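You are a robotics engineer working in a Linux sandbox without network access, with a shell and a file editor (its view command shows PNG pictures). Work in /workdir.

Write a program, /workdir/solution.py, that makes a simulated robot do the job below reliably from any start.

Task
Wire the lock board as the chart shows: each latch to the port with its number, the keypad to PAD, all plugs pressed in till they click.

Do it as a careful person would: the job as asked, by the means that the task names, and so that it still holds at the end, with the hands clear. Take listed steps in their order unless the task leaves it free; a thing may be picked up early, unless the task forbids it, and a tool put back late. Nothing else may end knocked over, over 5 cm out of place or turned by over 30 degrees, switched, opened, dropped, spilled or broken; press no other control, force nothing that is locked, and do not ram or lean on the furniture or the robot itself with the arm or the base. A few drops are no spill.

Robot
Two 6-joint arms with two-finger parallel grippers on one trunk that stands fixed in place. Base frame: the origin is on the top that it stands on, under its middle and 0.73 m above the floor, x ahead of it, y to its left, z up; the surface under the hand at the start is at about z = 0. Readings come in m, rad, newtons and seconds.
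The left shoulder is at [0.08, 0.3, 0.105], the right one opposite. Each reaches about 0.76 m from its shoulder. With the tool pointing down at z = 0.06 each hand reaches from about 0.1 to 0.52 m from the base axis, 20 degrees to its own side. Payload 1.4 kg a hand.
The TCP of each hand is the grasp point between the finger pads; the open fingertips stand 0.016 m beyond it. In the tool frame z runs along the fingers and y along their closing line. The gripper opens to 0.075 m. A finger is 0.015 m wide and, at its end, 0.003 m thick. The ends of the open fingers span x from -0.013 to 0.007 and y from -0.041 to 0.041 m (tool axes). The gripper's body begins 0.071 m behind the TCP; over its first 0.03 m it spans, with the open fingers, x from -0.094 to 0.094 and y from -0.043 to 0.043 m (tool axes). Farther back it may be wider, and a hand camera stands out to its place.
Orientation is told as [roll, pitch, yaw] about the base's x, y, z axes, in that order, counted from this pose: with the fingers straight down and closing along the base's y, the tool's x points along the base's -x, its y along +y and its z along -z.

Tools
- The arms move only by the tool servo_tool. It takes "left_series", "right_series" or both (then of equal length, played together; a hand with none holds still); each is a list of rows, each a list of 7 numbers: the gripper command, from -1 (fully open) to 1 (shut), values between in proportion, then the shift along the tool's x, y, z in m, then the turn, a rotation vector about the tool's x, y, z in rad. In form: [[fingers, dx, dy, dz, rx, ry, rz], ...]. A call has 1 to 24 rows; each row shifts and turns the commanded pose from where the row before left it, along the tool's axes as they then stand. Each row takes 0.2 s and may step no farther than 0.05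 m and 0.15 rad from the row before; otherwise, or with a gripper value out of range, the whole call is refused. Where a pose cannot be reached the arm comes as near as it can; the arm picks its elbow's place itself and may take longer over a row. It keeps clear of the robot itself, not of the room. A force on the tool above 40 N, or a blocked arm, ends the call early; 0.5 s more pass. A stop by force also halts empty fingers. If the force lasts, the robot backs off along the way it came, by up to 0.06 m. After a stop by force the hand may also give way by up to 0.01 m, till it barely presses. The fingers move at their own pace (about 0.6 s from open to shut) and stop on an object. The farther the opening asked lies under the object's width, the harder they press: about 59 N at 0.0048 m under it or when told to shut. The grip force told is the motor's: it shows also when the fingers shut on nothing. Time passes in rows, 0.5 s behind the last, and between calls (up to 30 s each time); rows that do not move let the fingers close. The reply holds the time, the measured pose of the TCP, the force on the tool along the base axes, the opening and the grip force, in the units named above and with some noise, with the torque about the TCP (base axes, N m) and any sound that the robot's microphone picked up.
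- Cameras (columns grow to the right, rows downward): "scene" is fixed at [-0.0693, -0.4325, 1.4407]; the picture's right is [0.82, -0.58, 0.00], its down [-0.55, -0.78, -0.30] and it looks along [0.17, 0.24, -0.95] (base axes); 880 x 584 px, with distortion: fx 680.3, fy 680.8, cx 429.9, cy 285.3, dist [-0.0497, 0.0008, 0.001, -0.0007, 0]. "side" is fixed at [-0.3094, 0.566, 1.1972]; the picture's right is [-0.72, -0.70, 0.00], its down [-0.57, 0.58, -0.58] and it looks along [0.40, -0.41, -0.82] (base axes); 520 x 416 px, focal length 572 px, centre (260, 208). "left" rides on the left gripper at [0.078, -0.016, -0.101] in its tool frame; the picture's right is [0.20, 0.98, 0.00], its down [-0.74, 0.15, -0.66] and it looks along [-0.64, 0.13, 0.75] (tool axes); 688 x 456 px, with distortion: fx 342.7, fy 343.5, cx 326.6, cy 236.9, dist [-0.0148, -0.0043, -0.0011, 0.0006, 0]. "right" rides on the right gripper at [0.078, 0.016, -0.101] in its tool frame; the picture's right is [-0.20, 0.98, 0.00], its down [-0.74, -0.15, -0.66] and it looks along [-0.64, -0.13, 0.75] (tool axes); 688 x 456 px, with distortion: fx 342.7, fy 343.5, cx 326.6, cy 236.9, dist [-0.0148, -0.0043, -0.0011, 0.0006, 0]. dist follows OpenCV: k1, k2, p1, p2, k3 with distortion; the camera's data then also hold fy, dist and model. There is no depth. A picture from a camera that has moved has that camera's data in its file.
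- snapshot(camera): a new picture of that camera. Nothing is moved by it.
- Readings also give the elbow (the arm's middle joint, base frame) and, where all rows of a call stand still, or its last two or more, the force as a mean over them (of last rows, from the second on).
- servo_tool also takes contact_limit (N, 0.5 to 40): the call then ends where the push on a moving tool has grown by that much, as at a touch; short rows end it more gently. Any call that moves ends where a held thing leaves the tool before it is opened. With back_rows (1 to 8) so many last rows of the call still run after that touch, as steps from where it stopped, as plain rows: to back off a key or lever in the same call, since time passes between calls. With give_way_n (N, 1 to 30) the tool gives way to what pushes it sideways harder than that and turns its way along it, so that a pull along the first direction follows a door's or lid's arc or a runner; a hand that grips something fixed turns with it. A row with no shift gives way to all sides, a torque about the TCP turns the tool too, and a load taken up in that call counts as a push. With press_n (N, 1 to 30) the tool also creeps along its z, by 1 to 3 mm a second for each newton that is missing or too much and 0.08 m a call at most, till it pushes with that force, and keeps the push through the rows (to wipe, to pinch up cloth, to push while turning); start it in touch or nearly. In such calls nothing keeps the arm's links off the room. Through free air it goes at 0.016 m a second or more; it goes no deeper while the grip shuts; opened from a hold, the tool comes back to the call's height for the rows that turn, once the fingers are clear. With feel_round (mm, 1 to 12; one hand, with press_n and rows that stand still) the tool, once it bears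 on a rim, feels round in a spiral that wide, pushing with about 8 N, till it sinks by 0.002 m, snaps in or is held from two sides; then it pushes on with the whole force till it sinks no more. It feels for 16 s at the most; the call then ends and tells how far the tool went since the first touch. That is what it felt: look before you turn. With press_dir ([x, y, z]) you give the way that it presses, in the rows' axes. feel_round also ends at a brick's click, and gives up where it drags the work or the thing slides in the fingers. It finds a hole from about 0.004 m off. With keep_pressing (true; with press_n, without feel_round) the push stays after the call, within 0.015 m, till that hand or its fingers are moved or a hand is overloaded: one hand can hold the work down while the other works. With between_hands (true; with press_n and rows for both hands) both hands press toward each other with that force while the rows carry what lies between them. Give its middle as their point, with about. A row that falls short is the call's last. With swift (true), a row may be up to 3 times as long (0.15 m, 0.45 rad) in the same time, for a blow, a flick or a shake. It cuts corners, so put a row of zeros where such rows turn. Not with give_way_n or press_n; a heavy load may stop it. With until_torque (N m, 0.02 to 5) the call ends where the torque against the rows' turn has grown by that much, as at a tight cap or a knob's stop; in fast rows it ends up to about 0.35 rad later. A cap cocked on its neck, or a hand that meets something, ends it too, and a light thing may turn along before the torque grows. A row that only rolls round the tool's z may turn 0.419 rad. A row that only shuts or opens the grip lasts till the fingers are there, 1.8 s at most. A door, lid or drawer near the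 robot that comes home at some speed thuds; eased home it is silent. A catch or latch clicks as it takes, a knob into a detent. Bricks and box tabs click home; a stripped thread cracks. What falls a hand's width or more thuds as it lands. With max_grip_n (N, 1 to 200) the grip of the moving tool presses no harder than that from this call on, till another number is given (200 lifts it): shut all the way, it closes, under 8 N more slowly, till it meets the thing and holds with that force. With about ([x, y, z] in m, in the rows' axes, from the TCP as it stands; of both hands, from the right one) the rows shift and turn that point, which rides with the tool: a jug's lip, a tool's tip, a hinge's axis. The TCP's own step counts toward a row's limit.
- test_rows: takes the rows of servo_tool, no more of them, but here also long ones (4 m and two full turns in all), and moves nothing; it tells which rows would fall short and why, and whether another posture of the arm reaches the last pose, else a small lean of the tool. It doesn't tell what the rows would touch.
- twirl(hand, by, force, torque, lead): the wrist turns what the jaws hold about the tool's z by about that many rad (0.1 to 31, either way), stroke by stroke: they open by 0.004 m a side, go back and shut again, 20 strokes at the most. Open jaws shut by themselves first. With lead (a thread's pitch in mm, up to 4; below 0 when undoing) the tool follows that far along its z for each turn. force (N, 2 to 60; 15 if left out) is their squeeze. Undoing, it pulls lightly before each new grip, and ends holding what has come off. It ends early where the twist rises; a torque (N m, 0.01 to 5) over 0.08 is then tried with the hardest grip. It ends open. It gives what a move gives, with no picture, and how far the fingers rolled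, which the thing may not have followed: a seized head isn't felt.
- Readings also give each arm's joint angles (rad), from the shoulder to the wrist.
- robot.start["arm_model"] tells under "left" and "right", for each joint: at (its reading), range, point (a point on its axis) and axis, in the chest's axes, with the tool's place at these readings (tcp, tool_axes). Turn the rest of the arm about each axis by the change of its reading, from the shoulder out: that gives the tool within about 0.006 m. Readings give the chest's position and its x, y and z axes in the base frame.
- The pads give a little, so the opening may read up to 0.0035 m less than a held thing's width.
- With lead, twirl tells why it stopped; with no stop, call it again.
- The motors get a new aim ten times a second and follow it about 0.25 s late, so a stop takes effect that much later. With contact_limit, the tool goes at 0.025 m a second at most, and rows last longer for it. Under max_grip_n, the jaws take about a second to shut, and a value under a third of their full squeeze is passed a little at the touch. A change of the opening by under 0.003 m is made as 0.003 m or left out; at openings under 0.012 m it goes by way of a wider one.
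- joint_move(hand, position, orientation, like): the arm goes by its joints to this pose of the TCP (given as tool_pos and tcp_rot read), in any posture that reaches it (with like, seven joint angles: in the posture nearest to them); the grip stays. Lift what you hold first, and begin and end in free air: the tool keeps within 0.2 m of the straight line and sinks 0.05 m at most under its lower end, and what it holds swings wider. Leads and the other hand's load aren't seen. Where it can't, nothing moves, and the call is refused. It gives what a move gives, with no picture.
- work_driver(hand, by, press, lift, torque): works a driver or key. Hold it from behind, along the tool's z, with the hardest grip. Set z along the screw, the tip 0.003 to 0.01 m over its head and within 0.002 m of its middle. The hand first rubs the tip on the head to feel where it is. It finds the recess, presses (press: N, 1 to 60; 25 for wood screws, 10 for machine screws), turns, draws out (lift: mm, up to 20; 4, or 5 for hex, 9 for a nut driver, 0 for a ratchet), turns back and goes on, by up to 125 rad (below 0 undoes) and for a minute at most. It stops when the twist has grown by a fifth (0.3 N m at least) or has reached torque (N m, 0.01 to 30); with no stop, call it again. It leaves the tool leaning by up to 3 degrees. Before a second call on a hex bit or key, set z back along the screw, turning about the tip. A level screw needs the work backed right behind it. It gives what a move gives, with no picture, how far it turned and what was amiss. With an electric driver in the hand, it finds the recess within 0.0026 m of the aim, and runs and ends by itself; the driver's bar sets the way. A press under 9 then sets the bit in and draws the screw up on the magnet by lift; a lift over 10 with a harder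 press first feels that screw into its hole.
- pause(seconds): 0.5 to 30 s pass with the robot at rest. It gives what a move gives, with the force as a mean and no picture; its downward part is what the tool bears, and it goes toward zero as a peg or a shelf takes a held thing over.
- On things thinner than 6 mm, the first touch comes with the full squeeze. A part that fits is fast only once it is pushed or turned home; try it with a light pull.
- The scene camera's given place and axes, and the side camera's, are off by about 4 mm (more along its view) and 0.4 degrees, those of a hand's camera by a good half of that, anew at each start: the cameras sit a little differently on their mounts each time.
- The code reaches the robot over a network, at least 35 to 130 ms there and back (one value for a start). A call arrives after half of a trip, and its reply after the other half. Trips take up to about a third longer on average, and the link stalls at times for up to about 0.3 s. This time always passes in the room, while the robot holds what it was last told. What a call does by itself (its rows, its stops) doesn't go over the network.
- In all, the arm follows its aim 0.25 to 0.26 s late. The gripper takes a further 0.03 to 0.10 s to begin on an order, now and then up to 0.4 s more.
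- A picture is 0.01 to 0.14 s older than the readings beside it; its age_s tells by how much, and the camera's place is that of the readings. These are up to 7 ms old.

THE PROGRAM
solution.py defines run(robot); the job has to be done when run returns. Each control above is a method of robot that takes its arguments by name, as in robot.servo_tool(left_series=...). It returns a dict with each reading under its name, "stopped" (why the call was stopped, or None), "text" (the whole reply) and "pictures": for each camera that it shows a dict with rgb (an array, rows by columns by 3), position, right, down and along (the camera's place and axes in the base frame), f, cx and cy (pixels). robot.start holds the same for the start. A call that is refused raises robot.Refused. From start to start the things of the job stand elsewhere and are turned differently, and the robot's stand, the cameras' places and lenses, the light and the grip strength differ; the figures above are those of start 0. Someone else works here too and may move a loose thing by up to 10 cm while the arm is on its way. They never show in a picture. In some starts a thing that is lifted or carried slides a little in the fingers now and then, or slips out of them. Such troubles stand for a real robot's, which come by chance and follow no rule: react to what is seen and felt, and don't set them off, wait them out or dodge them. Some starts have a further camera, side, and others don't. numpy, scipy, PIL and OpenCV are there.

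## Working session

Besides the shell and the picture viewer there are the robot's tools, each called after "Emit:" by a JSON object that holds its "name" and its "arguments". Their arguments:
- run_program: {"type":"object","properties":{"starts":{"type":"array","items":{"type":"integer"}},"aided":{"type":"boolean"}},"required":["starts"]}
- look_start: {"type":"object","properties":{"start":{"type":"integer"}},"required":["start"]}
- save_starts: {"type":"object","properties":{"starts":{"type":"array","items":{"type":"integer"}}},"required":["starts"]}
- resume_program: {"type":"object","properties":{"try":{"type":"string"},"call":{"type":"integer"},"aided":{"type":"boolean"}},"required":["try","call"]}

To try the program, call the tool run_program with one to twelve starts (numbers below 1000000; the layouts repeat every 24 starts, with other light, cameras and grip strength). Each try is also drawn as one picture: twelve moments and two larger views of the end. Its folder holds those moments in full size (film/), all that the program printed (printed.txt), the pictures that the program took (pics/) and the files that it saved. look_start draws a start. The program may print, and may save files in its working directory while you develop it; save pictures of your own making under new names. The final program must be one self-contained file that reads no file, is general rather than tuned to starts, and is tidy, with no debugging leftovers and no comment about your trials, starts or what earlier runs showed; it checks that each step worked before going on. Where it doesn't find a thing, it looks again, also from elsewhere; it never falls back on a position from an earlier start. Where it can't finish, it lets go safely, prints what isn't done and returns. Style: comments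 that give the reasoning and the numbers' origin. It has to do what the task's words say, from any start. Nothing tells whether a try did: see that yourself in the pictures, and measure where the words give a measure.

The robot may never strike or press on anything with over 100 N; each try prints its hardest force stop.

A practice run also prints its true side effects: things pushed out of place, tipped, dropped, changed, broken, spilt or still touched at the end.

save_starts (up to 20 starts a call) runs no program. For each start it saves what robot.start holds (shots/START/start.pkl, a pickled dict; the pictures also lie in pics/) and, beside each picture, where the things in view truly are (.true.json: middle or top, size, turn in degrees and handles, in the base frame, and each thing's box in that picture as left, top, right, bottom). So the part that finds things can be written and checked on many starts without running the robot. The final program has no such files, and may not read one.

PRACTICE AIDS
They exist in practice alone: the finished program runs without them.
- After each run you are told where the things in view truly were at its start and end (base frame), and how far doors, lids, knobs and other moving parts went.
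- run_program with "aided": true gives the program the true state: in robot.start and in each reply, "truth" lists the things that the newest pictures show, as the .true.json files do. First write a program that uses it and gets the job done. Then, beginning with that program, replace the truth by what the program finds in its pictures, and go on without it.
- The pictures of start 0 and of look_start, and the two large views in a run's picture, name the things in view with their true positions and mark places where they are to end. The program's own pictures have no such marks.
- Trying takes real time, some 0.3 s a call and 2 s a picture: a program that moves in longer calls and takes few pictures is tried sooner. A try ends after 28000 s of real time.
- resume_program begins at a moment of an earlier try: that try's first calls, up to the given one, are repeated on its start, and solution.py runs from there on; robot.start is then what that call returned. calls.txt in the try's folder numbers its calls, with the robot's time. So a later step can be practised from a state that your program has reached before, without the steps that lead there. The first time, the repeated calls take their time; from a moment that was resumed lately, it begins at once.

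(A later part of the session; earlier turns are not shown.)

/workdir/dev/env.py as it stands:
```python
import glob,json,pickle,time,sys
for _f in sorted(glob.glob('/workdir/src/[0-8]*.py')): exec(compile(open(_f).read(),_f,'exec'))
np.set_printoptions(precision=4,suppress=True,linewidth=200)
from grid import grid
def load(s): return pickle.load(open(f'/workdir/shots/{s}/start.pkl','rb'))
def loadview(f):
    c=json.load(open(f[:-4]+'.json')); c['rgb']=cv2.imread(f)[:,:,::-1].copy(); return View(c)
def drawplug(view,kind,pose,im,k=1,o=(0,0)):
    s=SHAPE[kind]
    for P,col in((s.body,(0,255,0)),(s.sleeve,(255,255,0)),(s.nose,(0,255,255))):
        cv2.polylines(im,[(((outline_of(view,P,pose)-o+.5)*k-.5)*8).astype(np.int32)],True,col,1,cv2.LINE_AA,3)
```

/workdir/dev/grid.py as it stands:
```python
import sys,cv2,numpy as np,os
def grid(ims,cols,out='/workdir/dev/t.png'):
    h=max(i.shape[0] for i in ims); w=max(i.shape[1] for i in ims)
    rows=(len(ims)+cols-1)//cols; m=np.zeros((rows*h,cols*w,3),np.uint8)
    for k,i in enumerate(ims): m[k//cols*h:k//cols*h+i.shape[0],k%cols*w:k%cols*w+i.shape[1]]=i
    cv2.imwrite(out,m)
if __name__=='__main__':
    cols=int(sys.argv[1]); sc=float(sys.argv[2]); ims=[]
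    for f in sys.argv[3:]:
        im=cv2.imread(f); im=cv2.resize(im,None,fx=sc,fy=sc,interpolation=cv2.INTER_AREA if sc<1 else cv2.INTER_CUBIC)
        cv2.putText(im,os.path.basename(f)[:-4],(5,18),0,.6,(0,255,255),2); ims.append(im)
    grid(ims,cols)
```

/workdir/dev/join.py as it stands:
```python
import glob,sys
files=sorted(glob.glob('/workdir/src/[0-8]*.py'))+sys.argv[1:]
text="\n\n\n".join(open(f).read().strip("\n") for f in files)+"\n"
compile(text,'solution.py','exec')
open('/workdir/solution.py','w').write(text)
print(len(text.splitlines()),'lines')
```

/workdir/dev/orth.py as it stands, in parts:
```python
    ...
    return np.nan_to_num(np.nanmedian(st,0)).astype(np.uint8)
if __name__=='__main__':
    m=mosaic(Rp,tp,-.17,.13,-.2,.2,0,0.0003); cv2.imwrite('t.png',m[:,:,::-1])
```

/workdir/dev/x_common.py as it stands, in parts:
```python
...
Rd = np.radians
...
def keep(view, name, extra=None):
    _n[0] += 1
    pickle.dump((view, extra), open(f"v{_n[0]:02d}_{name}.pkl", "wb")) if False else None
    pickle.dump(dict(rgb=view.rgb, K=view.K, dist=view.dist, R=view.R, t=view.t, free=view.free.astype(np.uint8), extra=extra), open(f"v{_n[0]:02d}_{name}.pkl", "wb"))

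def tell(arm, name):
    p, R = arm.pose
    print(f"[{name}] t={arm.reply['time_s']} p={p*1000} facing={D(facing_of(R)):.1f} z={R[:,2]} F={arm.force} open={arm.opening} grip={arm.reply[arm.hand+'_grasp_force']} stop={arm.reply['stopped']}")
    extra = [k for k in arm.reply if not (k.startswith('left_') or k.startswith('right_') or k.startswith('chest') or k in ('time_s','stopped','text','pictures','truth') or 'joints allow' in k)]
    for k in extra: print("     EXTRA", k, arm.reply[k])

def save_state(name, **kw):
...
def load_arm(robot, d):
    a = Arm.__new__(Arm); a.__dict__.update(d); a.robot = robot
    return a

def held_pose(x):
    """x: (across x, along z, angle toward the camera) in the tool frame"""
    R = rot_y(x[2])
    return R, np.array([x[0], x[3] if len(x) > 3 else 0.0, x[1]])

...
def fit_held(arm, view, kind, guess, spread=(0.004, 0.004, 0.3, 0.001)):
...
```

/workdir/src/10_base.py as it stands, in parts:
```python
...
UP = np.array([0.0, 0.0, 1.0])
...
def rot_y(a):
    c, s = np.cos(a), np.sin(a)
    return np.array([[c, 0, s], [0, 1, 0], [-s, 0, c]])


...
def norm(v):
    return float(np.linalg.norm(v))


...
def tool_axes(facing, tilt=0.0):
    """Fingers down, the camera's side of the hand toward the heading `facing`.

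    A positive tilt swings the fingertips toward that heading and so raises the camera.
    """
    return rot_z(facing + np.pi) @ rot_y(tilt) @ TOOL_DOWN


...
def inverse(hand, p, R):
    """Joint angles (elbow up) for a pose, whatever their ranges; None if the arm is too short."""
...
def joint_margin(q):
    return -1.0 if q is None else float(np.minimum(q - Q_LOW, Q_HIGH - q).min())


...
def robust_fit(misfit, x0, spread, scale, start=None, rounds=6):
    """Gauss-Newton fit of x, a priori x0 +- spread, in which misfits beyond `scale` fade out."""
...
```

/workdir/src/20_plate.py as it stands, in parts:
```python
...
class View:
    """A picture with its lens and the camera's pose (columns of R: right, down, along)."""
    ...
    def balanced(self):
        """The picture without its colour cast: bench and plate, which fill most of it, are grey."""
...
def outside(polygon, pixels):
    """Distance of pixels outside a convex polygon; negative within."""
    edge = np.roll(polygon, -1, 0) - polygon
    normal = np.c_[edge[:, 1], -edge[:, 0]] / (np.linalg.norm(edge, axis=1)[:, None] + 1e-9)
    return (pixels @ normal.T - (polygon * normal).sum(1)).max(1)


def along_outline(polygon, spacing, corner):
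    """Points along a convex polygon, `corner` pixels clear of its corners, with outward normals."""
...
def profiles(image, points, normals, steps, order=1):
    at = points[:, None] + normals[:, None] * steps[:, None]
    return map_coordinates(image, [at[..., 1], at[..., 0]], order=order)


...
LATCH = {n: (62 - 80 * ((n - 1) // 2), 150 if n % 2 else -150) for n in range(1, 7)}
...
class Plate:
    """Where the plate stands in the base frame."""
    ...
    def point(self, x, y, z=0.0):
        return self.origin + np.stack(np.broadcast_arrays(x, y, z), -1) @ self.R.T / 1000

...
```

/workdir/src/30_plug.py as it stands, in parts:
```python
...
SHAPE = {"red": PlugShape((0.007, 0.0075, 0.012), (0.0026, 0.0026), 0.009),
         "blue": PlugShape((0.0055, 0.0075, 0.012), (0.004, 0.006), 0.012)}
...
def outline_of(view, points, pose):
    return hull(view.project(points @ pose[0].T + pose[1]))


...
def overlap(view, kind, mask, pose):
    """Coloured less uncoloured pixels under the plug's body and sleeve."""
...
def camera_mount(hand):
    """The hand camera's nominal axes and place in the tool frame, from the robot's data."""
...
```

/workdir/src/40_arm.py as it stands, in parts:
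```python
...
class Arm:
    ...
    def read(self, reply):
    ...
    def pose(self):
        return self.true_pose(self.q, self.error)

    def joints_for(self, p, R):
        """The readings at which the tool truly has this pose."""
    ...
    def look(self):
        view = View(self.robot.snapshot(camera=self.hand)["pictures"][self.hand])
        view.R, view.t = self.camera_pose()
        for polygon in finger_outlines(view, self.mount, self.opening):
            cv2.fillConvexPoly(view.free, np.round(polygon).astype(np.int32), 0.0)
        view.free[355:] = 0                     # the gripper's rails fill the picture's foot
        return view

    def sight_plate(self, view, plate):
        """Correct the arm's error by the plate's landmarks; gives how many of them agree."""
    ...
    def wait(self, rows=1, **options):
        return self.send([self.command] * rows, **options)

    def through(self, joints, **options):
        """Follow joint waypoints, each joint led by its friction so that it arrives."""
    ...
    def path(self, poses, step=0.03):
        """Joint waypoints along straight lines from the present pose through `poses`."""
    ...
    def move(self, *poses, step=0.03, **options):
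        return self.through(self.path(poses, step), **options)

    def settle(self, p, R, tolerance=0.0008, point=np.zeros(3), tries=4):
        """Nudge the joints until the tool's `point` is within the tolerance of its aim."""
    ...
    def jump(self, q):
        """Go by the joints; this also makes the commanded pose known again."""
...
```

Emit:
{"name": "resume_program", "arguments": {"try": "009_start20", "call": 43}}

```text
start 20: the program ran to its end; ended at 59 s after 24 calls; force stops 0; side effects: lock plug4b is still touched; picture: runs/010_start20/film.png
truly, at the start (base frame, m): red lead middle [0.153, 0.327, 0.003]; red plug middle [0.149, 0.23, 0.007], turned 12.0 degrees; red plug middle [0.196, 0.24, 0.007], turned 12.0 degrees; red lead middle [0.23, -0.425, 0.003]; red plug middle [0.253, -0.331, 0.007], turned -180.0 degrees; red plug middle [0.206, -0.331, 0.007], turned 180.0 degrees; red lead middle [0.275, 0.352, 0.003]; red plug middle [0.289, 0.256, 0.007], turned 22.0 degrees; red plug middle [0.333, 0.275, 0.007], turned 22.0 degrees; red lead middle [0.296, -0.415, 0.003]; red plug middle [0.336, -0.327, 0.007], turned 170.0 degrees; red plug middle [0.288, -0.319, 0.007], turned 170.0 degrees; red lead middle [0.478, 0.37, 0.003]; red plug middle [0.432, 0.284, 0.007], turned -14.0 degrees; red plug middle [0.479, 0.273, 0.007], turned -14.0 degrees; red lead middle [0.505, -0.447, 0.004]
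truly, at the end (base frame, m): red lead middle [0.153, 0.327, 0.003]; red plug middle [0.149, 0.23, 0.007], turned 12.0 degrees; red plug middle [0.196, 0.24, 0.007], turned 12.0 degrees; red lead middle [0.23, -0.425, 0.003]; red plug middle [0.253, -0.331, 0.007], turned -180.0 degrees; red plug middle [0.206, -0.331, 0.007], turned 180.0 degrees; red lead middle [0.275, 0.352, 0.003]; red plug middle [0.289, 0.256, 0.007], turned 22.0 degrees; red plug middle [0.333, 0.275, 0.007], turned 22.0 degrees; red lead middle [0.296, -0.415, 0.003]; red plug middle [0.336, -0.327, 0.007], turned 170.0 degrees; red plug middle [0.288, -0.319, 0.007], turned 170.0 degrees; red lead middle [0.392, 0.265, 0.067]; red plug middle [0.39, 0.192, 0.011], turned 11.0 degrees; red plug middle [0.406, 0.174, 0.048], turned 0.0 degrees; red lead middle [0.505, -0.447, 0.004]
marks 3
  held x=3.7 z=12.3 y=0.2 angle=101.2 quality=0.43
[light] t=43.4 p=[393.2341 180.4885  39.8396] facing=-90.0 z=[-0.0002  0.1719 -0.9851] F=[-0.5  0.1 -0.7] open=0.015 grip=5.9 stop=None
[a 65] t=44.8 p=[393.163  175.106   38.9003] facing=-90.1 z=[-0.0039  0.1728 -0.9849] F=[-3.   1.7 -1. ] open=0.015 grip=6.3 stop=None
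   aim [394.1707 174.3614  39.9516]
marks 3
  held x=4.9 z=9.9 y=0.0 angle=104.0 quality=0.41
[a 55] t=46.5 p=[393.4815 175.9017  40.3448] facing=-89.5 z=[-0.0045  0.1908 -0.9816] F=[-4.1  2.1 -1. ] open=0.015 grip=6.0 stop=None
   aim [394.1707 171.4892  43.2121]
marks 3
  held x=3.8 z=13.3 y=0.4 angle=68.7 quality=0.37
[a 45] t=48.6 p=[392.7853 175.1558  41.2315] facing=-89.2 z=[-0.016   0.1982 -0.98  ] F=[-1.8  3.8 -2.1] open=0.015 grip=6.1 stop=None
   aim [394.1707 168.0944  45.9243]
marks 3
  held x=4.2 z=12.7 y=0.4 angle=67.8 quality=0.32
[a 35] t=50.9 p=[392.8803 174.4409  44.7906] facing=-88.9 z=[-0.0117  0.2084 -0.978 ] F=[ 1.2  3.7 -1.9] open=0.015 grip=6.3 stop=None
   aim [394.1707 164.2802  48.0058]
marks 0
  held x=4.4 z=12.9 y=0.3 angle=67.5 quality=0.32
[a 25] t=53.4 p=[393.0754 172.5642  46.5984] facing=-89.1 z=[-0.0081  0.2182 -0.9759] F=[-5.4  6.7 -1.7] open=0.015 grip=6.1 stop=None
   aim [394.1707 160.1625  49.3934]
marks 3
  held x=2.9 z=14.2 y=0.4 angle=39.1 quality=0.36
[a 15] t=56.0 p=[392.8939 170.65    47.2907] facing=-89.1 z=[-0.0131  0.2258 -0.9741] F=[-3.6  4.8 -0.4] open=0.015 grip=6.8 stop=None
   aim [394.1707 155.8664  50.0448]
marks 3
  held x=1.9 z=15.6 y=0.6 angle=37.7 quality=0.35
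[firm] t=57.3 p=[392.8386 170.3172  47.438 ] facing=-89.2 z=[-0.011   0.2326 -0.9725] F=[-4.1  5.9 -0.2] open=0.0139 grip=52.7 stop=None
marks 4
  held x=9.3 z=7.2 y=-0.2 angle=76.7 quality=0.19
```

```bash
cd /workdir; ls runs/010_start20/pics | grep png | tr '\n' ' '; python3 dev/grid.py 4 0.55 runs/010_start20/held*.png; cp dev/t.png dev/t1.png;  python3 dev/grid.py 3 0.9 runs/010_start20/pics/*_right.png; python3 -c "
import cv2,numpy as np
a=cv2.imread('dev/t1.png');b=cv2.imread('dev/t.png')
w=max(a.shape[1],b.shape[1]); m=np.zeros((a.shape[0]+b.shape[0],w,3),np.uint8); m[:a.shape[0],:a.shape[1]]=a; m[a.shape[0]:,:b.shape[1]]=b; cv2.imwrite('dev/t.png',m)"
```

```text
052_left.png 054_right.png 058_left.png 059_right.png 062_left.png 065_left.png 067_left.png 069_left.png 072_left.png 074_left.png 077_left.png 078_right.png 080_scene.png 
```

View /workdir/dev/t.png

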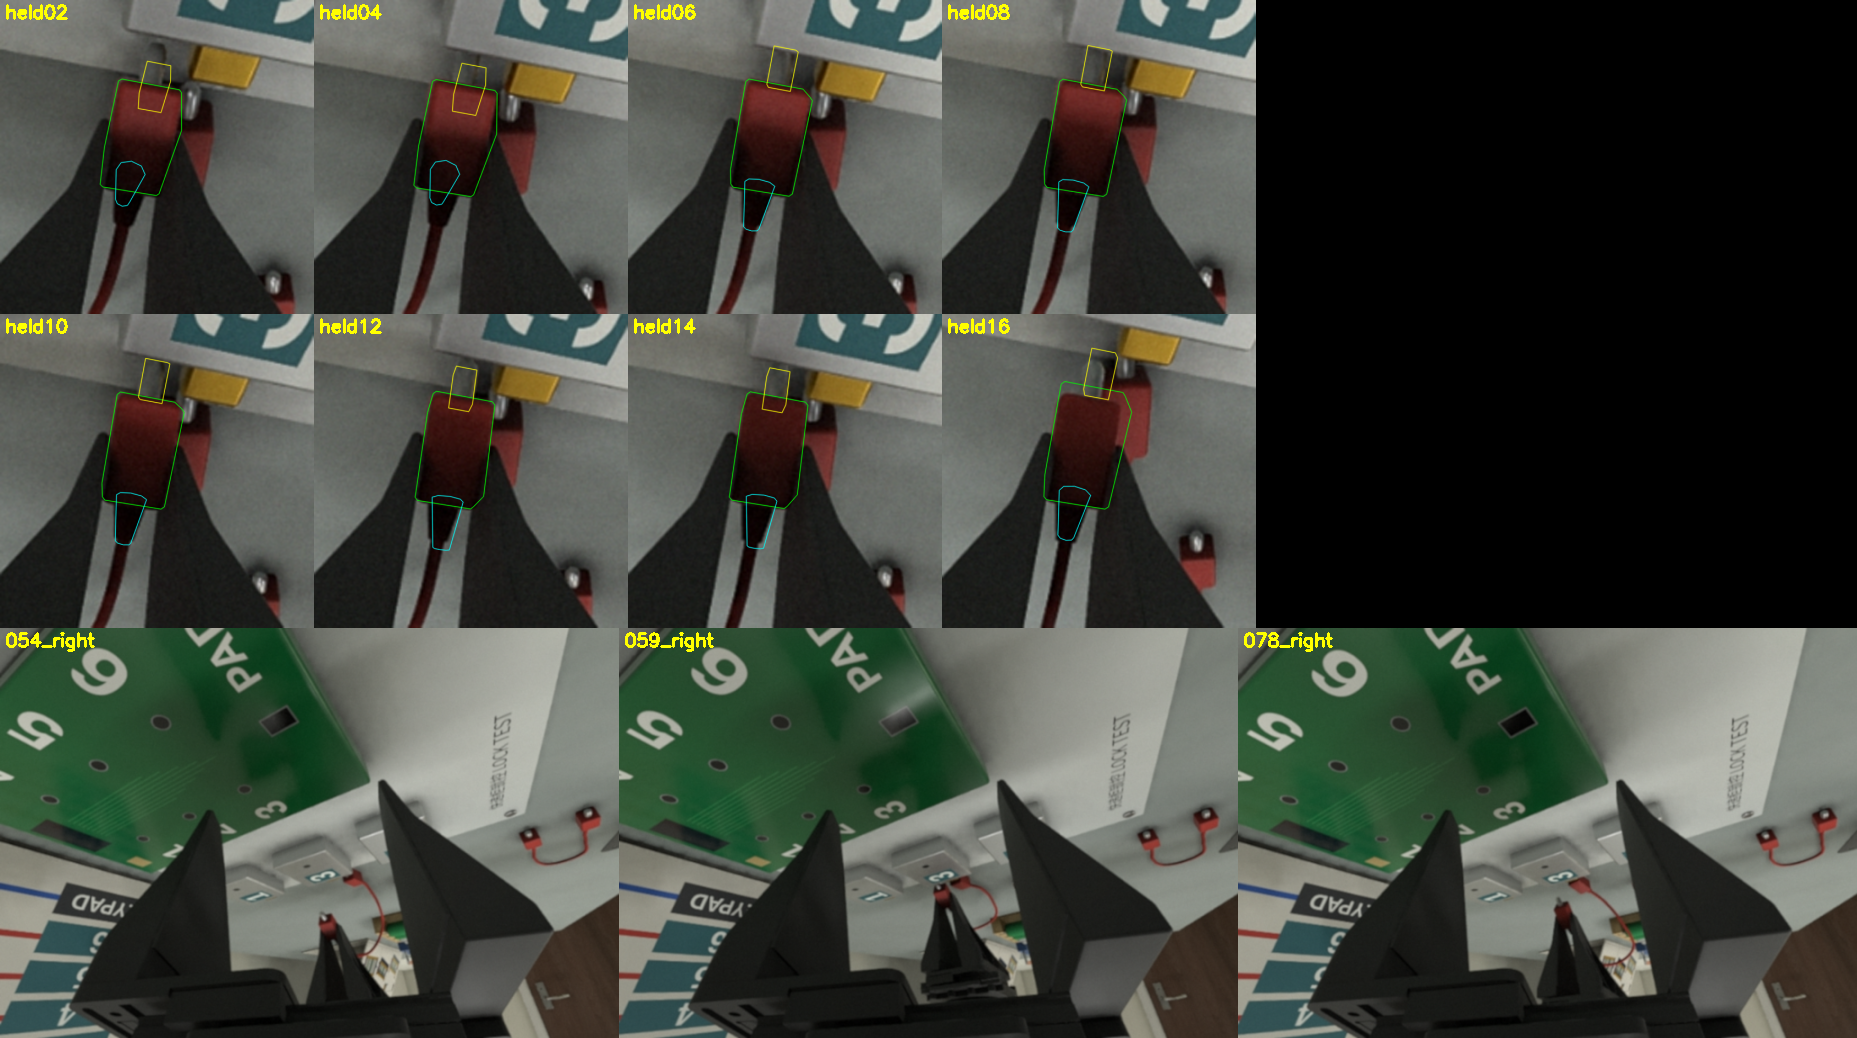

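```bash
cd /workdir; cat > dev/x3.py <<'EOF'
def run(robot):
    st = pickle.load(open("/workdir/runs/009_start20/s2.pkl", "rb"))
    arm = load_arm(robot, st["arm"]); plate = Plate(*st["plate"][0][:2], st["plate"][1])
    other = Arm(robot, "right")
    g = np.array([0.0023, 0.0127, Rd(65), 0])
    R = tool_axes(Rd(-90), Rd(-10))
    pivot = np.array([-0.001, 0, 0.0105])
    tip0 = held_pose(g)[1] + held_pose(g)[0][:, 2] * SHAPE["red"].tip
    def tool_for(angle, point):
        tip = pivot + rot_y(angle - g[2]) @ (tip0 - pivot)
        return point - R @ tip, R
    arm.move(tool_for(g[2], plate.point(0, 210, -6)))
    arm.settle(*tool_for(g[2], plate.point(0, 210, -6)), tolerance=0.0012)
    v = arm.look(); print("marks", arm.sight_plate(v, plate)); keep(v, "wall"); fit_held(arm, v, "red", g)
    arm.wait(3, max_grip_n=1.5); tell(arm, "light")
    extra = np.zeros(7)
    for a in (65, 55, 45, 35, 25, 15, 15, 15):
        aim = tool_for(Rd(a), plate.point(0, 202 + 2, -6))
        q = arm.joints_for(*aim)
        arm.through([q + extra]); tell(arm, f"a {a}"); print("   aim", aim[0] * 1000)
        extra += 0.7 * (q - arm.q)
        v = arm.look(); print("marks", arm.sight_plate(v, plate)); keep(v, "pivot"); h = fit_held(arm, v, "red", [*(pivot + rot_y(Rd(a) - g[2]) @ (held_pose(g)[1] - pivot))[[0, 2]], Rd(a)])
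    arm.wait(2, max_grip_n=200); tell(arm, "firm")
    p, R = arm.pose
    arm.move((p + [0, 0.004, 0.0], R), (p + [0, 0.004, 0.02], R))
    v = arm.look(); print("marks", arm.sight_plate(v, plate)); keep(v, "pivot"); h = fit_held(arm, v, "red", h)
    Ro = tool_axes(Rd(-150), Rd(-20))
    other.jump(inverse("right", np.array([0.27, 0.08, 0.07]), Ro))
    other.look()
    save_state("s3", arm=arm, other=other, plate=(plate.origin, plate.yaw), g=h)
EOF
python3 dev/join.py dev/x_common.py dev/x3.py; python3 - <<'EOF'
import sys; sys.path.insert(0,'/workdir/dev')
from env import *
q=inverse("right", np.array([0.27, 0.08, 0.07]), tool_axes(np.radians(-150), np.radians(-20))); print(q, joint_margin(q))
EOF
```

```text
873 lines
[1.085  0.5064 0.     1.3992 0.9371 1.7539 0.5337] 0.5988813568543263
```

Emit:
{"name": "resume_program", "arguments": {"try": "009_start20", "call": 43}}

```text
start 20: the program ran to its end; ended at 55 s after 24 calls; force stops 0; side effects: lock plug4b is still touched; lock red lead4 is still touched; picture: runs/011_start20/film.png
truly, at the start (base frame, m): red lead middle [0.153, 0.327, 0.003]; red plug middle [0.149, 0.23, 0.007], turned 12.0 degrees; red plug middle [0.196, 0.24, 0.007], turned 12.0 degrees; red lead middle [0.23, -0.425, 0.003]; red plug middle [0.253, -0.331, 0.007], turned -180.0 degrees; red plug middle [0.206, -0.331, 0.007], turned 180.0 degrees; red lead middle [0.275, 0.352, 0.003]; red plug middle [0.289, 0.256, 0.007], turned 22.0 degrees; red plug middle [0.333, 0.275, 0.007], turned 22.0 degrees; red lead middle [0.296, -0.415, 0.003]; red plug middle [0.336, -0.327, 0.007], turned 170.0 degrees; red plug middle [0.288, -0.319, 0.007], turned 170.0 degrees; red lead middle [0.478, 0.37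, 0.003]; red plug middle [0.432, 0.284, 0.007], turned -14.0 degrees; red plug middle [0.479, 0.273, 0.007], turned -14.0 degrees; red lead middle [0.505, -0.447, 0.004]
truly, at the end (base frame, m): red lead middle [0.153, 0.327, 0.003]; red plug middle [0.149, 0.23, 0.007], turned 12.0 degrees; red plug middle [0.196, 0.24, 0.007], turned 12.0 degrees; red lead middle [0.23, -0.425, 0.003]; red plug middle [0.253, -0.331, 0.007], turned -180.0 degrees; red plug middle [0.206, -0.331, 0.007], turned 180.0 degrees; red lead middle [0.275, 0.352, 0.003]; red plug middle [0.289, 0.256, 0.007], turned 22.0 degrees; red plug middle [0.333, 0.275, 0.007], turned 22.0 degrees; red lead middle [0.296, -0.415, 0.003]; red plug middle [0.336, -0.327, 0.007], turned 170.0 degrees; red plug middle [0.288, -0.319, 0.007], turned 170.0 degrees; red lead middle [0.353, 0.277, 0.099]; red plug middle [0.363, 0.214, 0.014], turned -60.0 degrees; red plug middle [0.35, 0.232, 0.055], turned -5.0 degrees; red lead middle [0.505, -0.447, 0.004]
marks 3
  held x=2.4 z=15.2 y=0.5 angle=71.5 quality=0.42
[light] t=40.9 p=[391.4021 180.6014  35.3904] facing=-89.8 z=[-0.0082  0.1725 -0.985 ] F=[ 1.2 -1.1  1.5] open=0.015 grip=5.6 stop=None
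[a 65] t=41.8 p=[391.2638 176.0861  36.6702] facing=-89.9 z=[-0.0094  0.1813 -0.9834] F=[-5.1  2.  -1.6] open=0.015 grip=5.2 stop=None
   aim [394.1707 174.3614  38.9516]
marks 3
  held x=2.7 z=14.9 y=0.6 angle=70.5 quality=0.39
[a 55] t=43.4 p=[392.9815 175.0295  39.8914] facing=-89.5 z=[-0.0136  0.1831 -0.983 ] F=[-1.1  2.2 -0.7] open=0.015 grip=4.9 stop=None
   aim [394.1707 171.4892  42.2121]
marks 3
  held x=2.7 z=14.7 y=0.4 angle=72.0 quality=0.39
[a 45] t=45.0 p=[392.8152 172.8712  43.528 ] facing=-89.8 z=[-0.0065  0.1952 -0.9807] F=[-0.1  2.1 -2.4] open=0.015 grip=4.7 stop=None
   aim [394.1707 168.0944  44.9243]
marks 3
  held x=4.4 z=12.9 y=0.4 angle=68.1 quality=0.35
[a 35] t=46.1 p=[396.0558 166.2907  47.213 ] facing=-90.3 z=[ 0.0086  0.1814 -0.9834] F=[-1.6  1.8 -1.6] open=0.015 grip=4.5 stop=None
   aim [394.1707 164.2802  47.0058]
marks 4
  held x=0.5 z=15.9 y=0.4 angle=37.9 quality=0.27
[a 25] t=47.1 p=[395.9233 158.5951  50.6075] facing=-90.5 z=[ 0.0131  0.176  -0.9843] F=[-0.7  2.4 -1.5] open=0.015 grip=4.8 stop=None
   aim [394.1707 160.1625  48.3934]
marks 5
  held x=-4.8 z=21.6 y=0.6 angle=22.9 quality=0.34
[a 15] t=48.2 p=[396.1275 155.1765  50.9137] facing=-89.8 z=[ 0.012   0.1741 -0.9847] F=[-2.9  4.  -0.8] open=0.015 grip=5.0 stop=None
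   aim [394.1707 155.8664  49.0448]
marks 5
  held x=-7.6 z=23.0 y=0.5 angle=23.4 quality=0.34
[a 15] t=49.3 p=[395.8615 154.136   50.2934] facing=-90.2 z=[ 0.0077  0.17   -0.9854] F=[0.7 2.  0.5] open=0.015 grip=4.5 stop=None
   aim [394.1707 155.8664  49.0448]
marks 6
  held x=-8.2 z=23.1 y=0.4 angle=23.9 quality=0.32
[a 15] t=50.4 p=[394.3132 154.8343  48.2313] facing=-90.0 z=[-0.      0.1672 -0.9859] F=[0.7 0.1 1.4] open=0.015 grip=5.0 stop=None
   aim [394.1707 155.8664  49.0448]
marks 5
  held x=-8.1 z=22.8 y=0.5 angle=23.6 quality=0.31
[firm] t=51.7 p=[393.6055 153.5476  48.3219] facing=-89.9 z=[-0.0045  0.1607 -0.987 ] F=[-1.1  1.3  0.6] open=0.0139 grip=53.1 stop=None
marks 5
  held x=-3.9 z=16.1 y=0.1 angle=17.2 quality=0.17
```

```bash
cd /workdir; cat > dev/stack.py <<'EOF'
import sys,cv2,numpy as np,subprocess
# stack.py "COLS SCALE files" "COLS SCALE files"
ims=[]
for a in sys.argv[1:]:
    subprocess.run("python3 /workdir/dev/grid.py "+a,shell=True); ims.append(cv2.imread('/workdir/dev/t.png'))
w=max(i.shape[1] for i in ims); m=np.zeros((sum(i.shape[0] for i in ims),w,3),np.uint8); y=0
for i in ims: m[y:y+i.shape[0],:i.shape[1]]=i; y+=i.shape[0]
cv2.imwrite('/workdir/dev/t.png',m)
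EOF
python3 dev/stack.py "5 0.5 runs/011_start20/held*.png" "2 1 $(ls runs/011_start20/pics/*.png | tail -2 | tr '\n' ' ')"
```

```text
(no output)
```

View /workdir/dev/t.png

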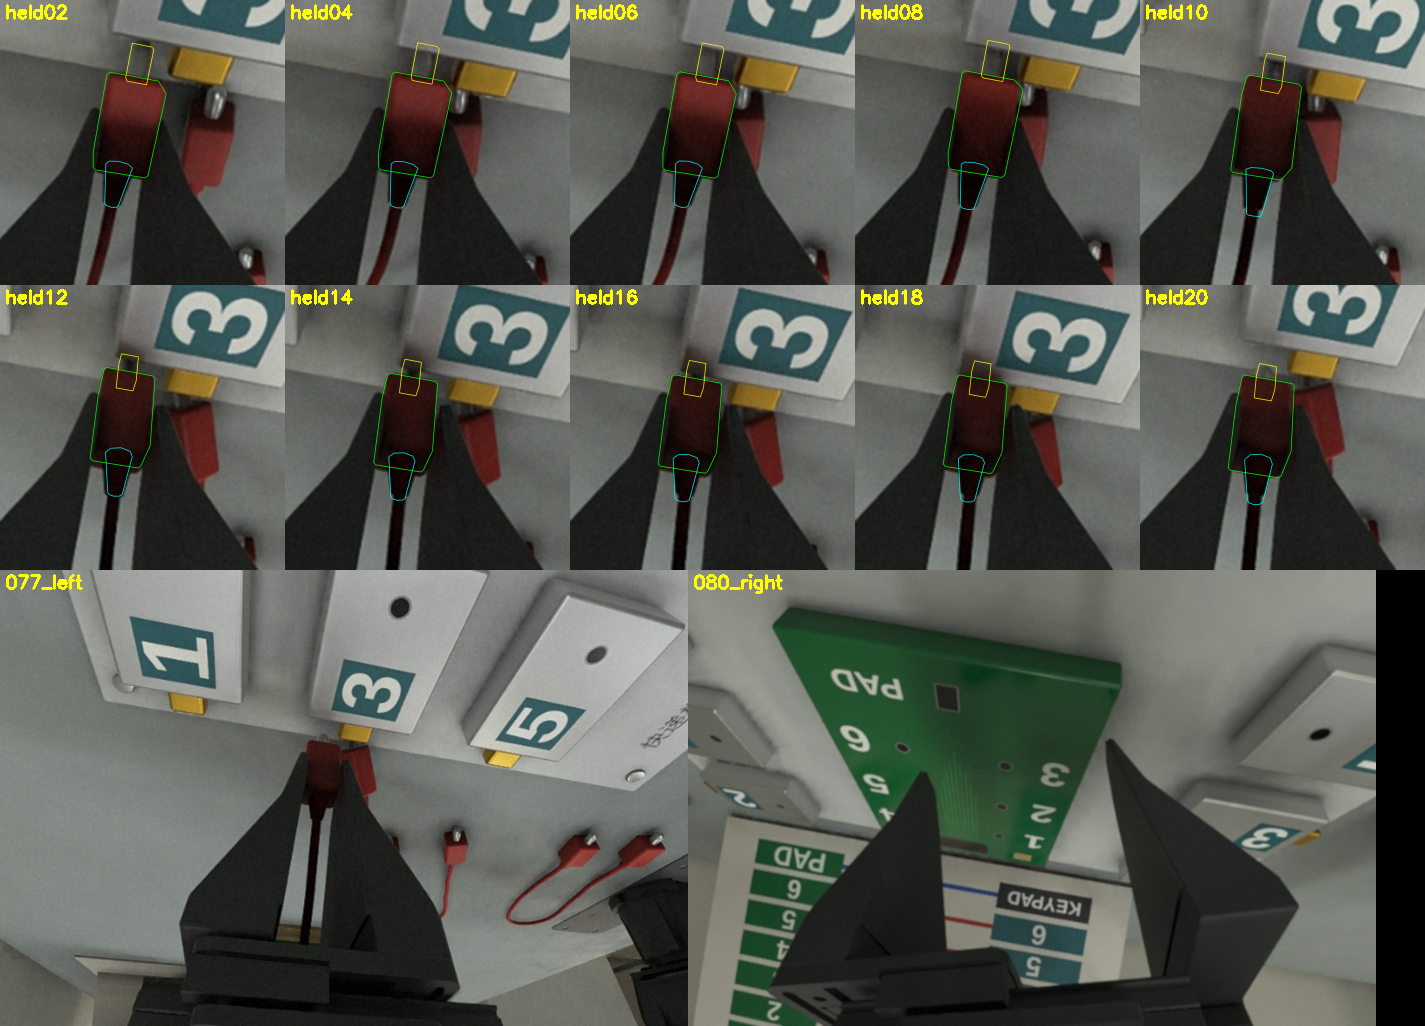

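```bash
cd /workdir; python3 - <<'EOF'
import sys; sys.path.insert(0,'/workdir/dev')
from env import *
fs=sorted(glob.glob('/workdir/runs/011_start20/pics/*left.png'))
ims=[]
for f in [fs[1],fs[5],fs[6],fs[-1]]:
    im=cv2.imread(f)[140:280,270:370].astype(np.float32)
    g=np.log(im+4)-np.log(4); g=np.clip(g/np.log(50)*255,0,255).astype(np.uint8)
    ims.append(cv2.resize(g,None,fx=4.5,fy=4.5,interpolation=cv2.INTER_CUBIC))
grid(ims,4)
im=cv2.imread(fs[-1]); 
for r in range(165,255,5): print(r, im[r,316:324,::-1].mean(0).round(), im[r,296:300,::-1].mean(0).round())
EOF
```

```text
165 [83. 84. 80.] [88. 89. 85.]
170 [79. 72. 69.] [83. 87. 83.]
175 [57. 23. 19.] [88. 91. 86.]
180 [59. 23. 20.] [89. 92. 86.]
185 [56. 22. 17.] [85. 86. 84.]
190 [48. 19. 16.] [48. 49. 45.]
195 [40. 17. 15.] [30. 31. 29.]
200 [41. 18. 16.] [29. 29. 26.]
205 [39. 16. 15.] [28. 28. 26.]
210 [38. 17. 14.] [29. 30. 28.]
215 [32. 14. 11.] [24. 27. 23.]
220 [19.  6.  4.] [27. 28. 26.]
225 [19.  3.  3.] [25. 26. 24.]
230 [20.  4.  3.] [29. 30. 26.]
235 [21.  5.  4.] [28. 29. 26.]
240 [20.  5.  4.] [30. 32. 30.]
245 [14.  5.  3.] [40. 43. 39.]
250 [40. 33. 32.] [60. 64. 61.]
```

View /workdir/dev/t.png

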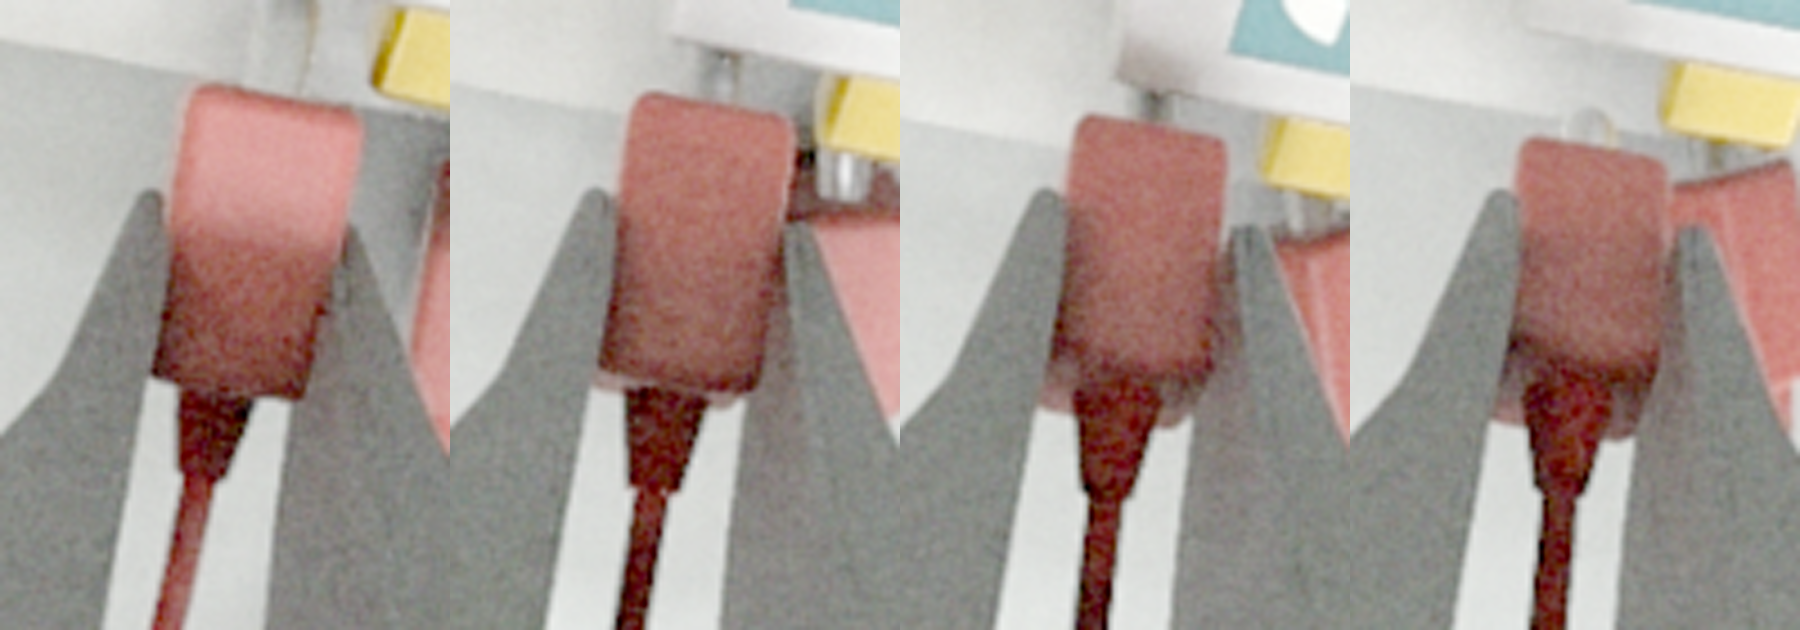

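```bash
cd /workdir; cat >> dev/env.py <<'EOF'
def loadkept(f):
    d=pickle.load(open(f,'rb')); v=View.__new__(View)
    v.rgb,v.K,v.dist,v.R,v.t=d['rgb'],d['K'],d['dist'],d['R'],d['t']; v.free=d['free'].astype(np.float32); v.f=v.K[0,0]; v.cues={}; v.extra=d['extra']
    return v
def logshow(rgb):
    g=np.log(rgb[...,::-1].astype(np.float32)+4)-np.log(4); return np.clip(g/np.log(55)*255,0,255).astype(np.uint8)
D=np.degrees; Rd=np.radians
EOF
cat > dev/h1.py <<'EOF'
from env import *
import copy
def edges2(view, kind, pose, reach, parts=('body','sleeve')):
    shape=SHAPE[kind]
    outl={k:outline_of(view,getattr(shape,k),pose) for k in ('body','sleeve','nose')}
    img=view.balanced()
    res=[]
    for k in parts:
        pts,nrm=along_outline(outl[k],1.2,1.2)
        keep=np.ones(len(pts),bool)
        for o in outl:
            if o!=k and not (k=='body' and o=='nose'): keep&=outside(outl[o],pts)>1.5
        pts,nrm=pts[keep],nrm[keep]
        steps=np.arange(-reach-3,reach+3.1,0.5)
        P=np.stack([profiles(img[...,c],pts,nrm,steps) for c in range(3)],-1)
        for p,n,v in zip(pts,nrm,P):
            L=np.log(v+8)
            red=(v[:,0]-v[:,1])/(v[:,0]+6)
            d=np.linalg.norm(L[4:]-L[:-4],axis=1)
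            best=None
            for i in np.argsort(-d[3:-4])[:1]+5:
                a,b=v[i-5:i-3].mean(0),v[i+4:i+6].mean(0)
                ra,rb=(a[0]-a[1])/(a[0]+6),(b[0]-b[1])/(b[0]+6)
                c=a-b
                if rb<0.2 and (ra>0.3 or (b.mean()>2*a.mean() and ra>0.05)) and norm(c)>10:
                    inside=np.clip((v[i-4:i+5]-b)@c/(c@c),-0.2,1.2).sum()
                    res.append(np.r_[p+n*(steps[i-4]-0.25+0.5*inside),norm(c),k=='body'])
    return np.array(res)
def held_pose(x): return rot_y(x[2]),np.array([x[0],x[3],x[1]])
if __name__=='__main__':
    st=pickle.load(open('/workdir/runs/011_start20/s3.pkl','rb')) if False else None
    mount=camera_mount('left'); mount=(mount[0],mount[1]+np.array([0.907,1.73,-0.59])/1000)
    fs=['/workdir/runs/009_start20/v02_before.pkl','/workdir/runs/009_start20/v06_lifted.pkl']+sorted(glob.glob('/workdir/runs/011_start20/v*.pkl'))[2:]
    ims=[]
    for f in fs:
        v=loadkept(f); v.R,v.t=mount
        share=(v.balanced()[...,0]-v.balanced()[...,1])/(v.balanced()[...,0]+6)
        mask=np.where(share>0.25,1.,-1.).astype(np.float32)
        piv=np.array([-0.001,0,0.0105]); c0=np.array([0.0023,0,0.0127])
        c=[np.r_[(piv+rot_y(a-Rd(65))@(c0-piv))[[0,2]]+s*np.array([.75,.65]),a,0] for a in Rd(np.arange(0,70,4)) for s in np.arange(-.003,.0031,.001)]
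        x=max(c,key=lambda g:overlap(v,'red',mask,held_pose(g))); x0=x.copy()
        for reach in (3,2,2):
            E=edges2(v,'red',held_pose(x),reach)
            def mis(x):
                b=outside(outline_of(v,SHAPE['red'].body,held_pose(x)),E[:,:2]); s=outside(outline_of(v,SHAPE['red'].sleeve,held_pose(x)),E[:,:2])
                return np.where(E[:,3]>0,b,s)
            x=robust_fit(mis,x0,[.004,.004,.4,.001],0.5,x)
        e=mis(x)
        print(f[-16:],x0[[0,1]]*1000,D(x0[2]).round(),'->',x[[0,1,3]]*1000,D(x[2]).round(1),len(E),np.median(np.abs(e)).round(2),e[E[:,3]>0].mean().round(2),e[E[:,3]==0].mean().round(2))
        k=4;o=np.array([275,135]); im=cv2.resize(logshow(v.rgb[135:275,275:365]),None,fx=k,fy=k,interpolation=cv2.INTER_CUBIC)
        drawplug(v,'red',held_pose(x),im,k,o)
        for p in E: cv2.circle(im,tuple((((p[:2]-o+.5)*k-.5)).round().astype(int).tolist()),1,(255,0,0),-1)
        ims.append(im)
    grid([ims[i] for i in (0,1,4,5,-1)],5)
EOF
cd dev; python3 h1.py
```

```text
0/v02_before.pkl [ 3.9106 13.8243] 68.0 -> [ 1.425  18.7191  0.5908] 65.6 148 0.16 0.0 1.94
0/v06_lifted.pkl [ 3.9106 13.8243] 68.0 -> [ 2.3229 17.0621  0.8233] 57.9 137 0.3 -0.27 1.31
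20/v05_pivot.pkl [ 3.9106 13.8243] 68.0 -> [ 4.1887 12.3978  0.618 ] 71.5 148 0.61 -0.3 0.86
20/v07_pivot.pkl [ 3.9106 13.8243] 68.0 -> [ 4.7302 12.0638  0.525 ] 69.4 146 0.42 -0.52 1.01
20/v09_pivot.pkl [ 2.6652 13.8391] 56.0 -> [ 3.9061 12.5484  0.4944] 59.9 146 0.61 -0.31 0.91
20/v11_pivot.pkl [-0.4954 14.4339] 16.0 -> [-4.3702 20.4379  1.0248] 34.5 150 1.05 -0.07 0.74
20/v13_pivot.pkl [-1.521  13.8095] 12.0 -> [-3.9909 16.9068  0.265 ] 25.3 139 0.69 -0.99 -0.27
20/v15_pivot.pkl [-1.7978 13.8158] 8.0 -> [-6.1673 19.3137  0.7702] 27.0 138 1.0 -0.44 -0.19
20/v17_pivot.pkl [-1.521  13.8095] 12.0 -> [-5.0711 17.5885  0.4538] 24.8 108 1.06 -0.86 -0.37
20/v19_pivot.pkl [-1.7978 13.8158] 8.0 -> [-4.7422 17.1552  0.3859] 24.5 135 1.02 -0.9 -0.39
```

View /workdir/dev/t.png

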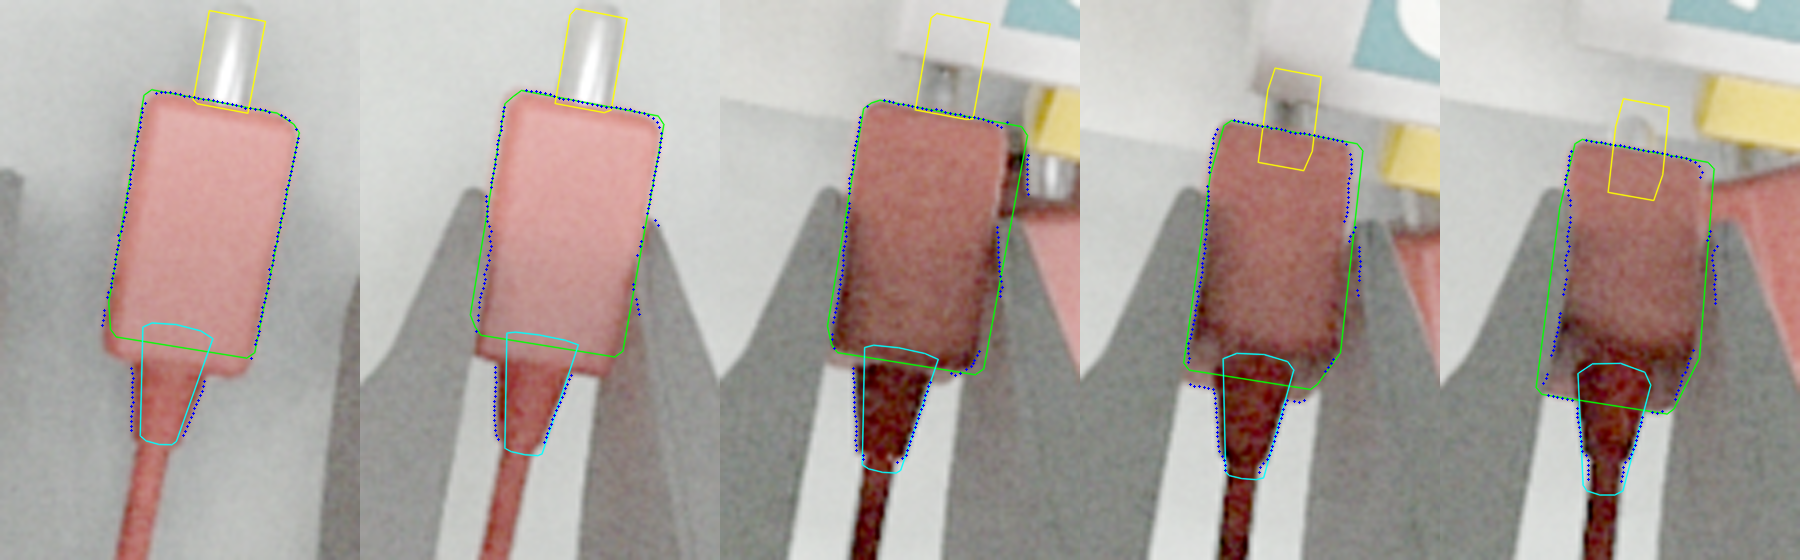

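```bash
cd /workdir; tail -5 runs/011_start20/calls.txt; cat >> dev/x_common.py <<'EOF'

def truth_near(reply, p, name="plug", r=0.04):
    t = reply.get("truth") or []
    t = t["things"] if isinstance(t, dict) else t
    return [{k: v for k, v in x.items() if k in ("name", "centre", "yaw", "tilt", "foot_top_z")} for x in t if name in x["name"] and norm(np.array(x["centre"]) - p) < r]
EOF
cat > dev/x4.py <<'EOF'
def run(robot):
    st = pickle.load(open("/workdir/runs/011_start20/s3.pkl", "rb"))
    arm = load_arm(robot, st["arm"]); plate = Plate(*st["plate"][0][:2], st["plate"][1])
    r = robot.snapshot(camera="left")
    print(r["truth"] if len(str(r["truth"])) < 300 else truth_near(r, arm.pose[0], r=0.1)); tell(arm, "start"); print(arm.error)
    g = np.array([-0.0018, 0.0138, Rd(10), 0])
    Rp, c = held_pose(g)
    tip = c + Rp[:, 2] * 0.021
    R = tool_axes(Rd(-90), -g[2])
    hole = plate.point(*LATCH[3])
    for up in (0.02, 0.005):
        arm.move((hole + [0, 0, up] - R @ tip, R))
        v = arm.look(); print("marks", arm.sight_plate(v, plate)); keep(v, "over")
        print(arm.settle(hole + [0, 0, up] - R @ tip, R, point=tip))
        v = arm.look(); print("marks", arm.sight_plate(v, plate)); keep(v, "over")
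        tell(arm, "over")
        p, Rt = arm.pose
        print("  my centre", (p + Rt @ c - arm.error[8:11]) * 1000, "tip off", (p + Rt @ tip - hole) * 1000)
        print(truth_near(robot.snapshot(camera="left"), p, r=0.15))
    save_state("s4", arm=arm, plate=(plate.origin, plate.yaw), g=g)
    d = (arm.pose[1].T @ -UP).tolist()
    for f in (4, 10, 16, 24):
        arm.wait(6, press_n=f, press_dir=d, keep_pressing=True); tell(arm, f"press {f}")
        p, Rt = arm.pose
        print("tip off", (p + Rt @ tip - hole) * 1000)
        print([l for l in arm.reply["text"].splitlines() if not l.startswith(("right", "chest", "left_"))])
        print(truth_near(robot.snapshot(camera="left"), p))
EOF
python3 dev/join.py dev/x_common.py dev/x4.py
```

```text
63 51.7 s servo_tool
64 52.7 s servo_tool
65 52.8 s snapshot
66 54.5 s joint_move
67 54.5 s snapshot
875 lines
```

```bash
cd /workdir; python3 - <<'EOF'
s=open('dev/x4.py').read()
s=s.replace('''    r = robot.snapshot(camera="left")\n''','''    arm.read(robot.pause(seconds=0.5))\n    r = robot.snapshot(camera="left")\n''',1)
open('dev/x4.py','w').write(s)
EOF
python3 dev/join.py dev/x_common.py dev/x4.py
```

```text
876 lines
```

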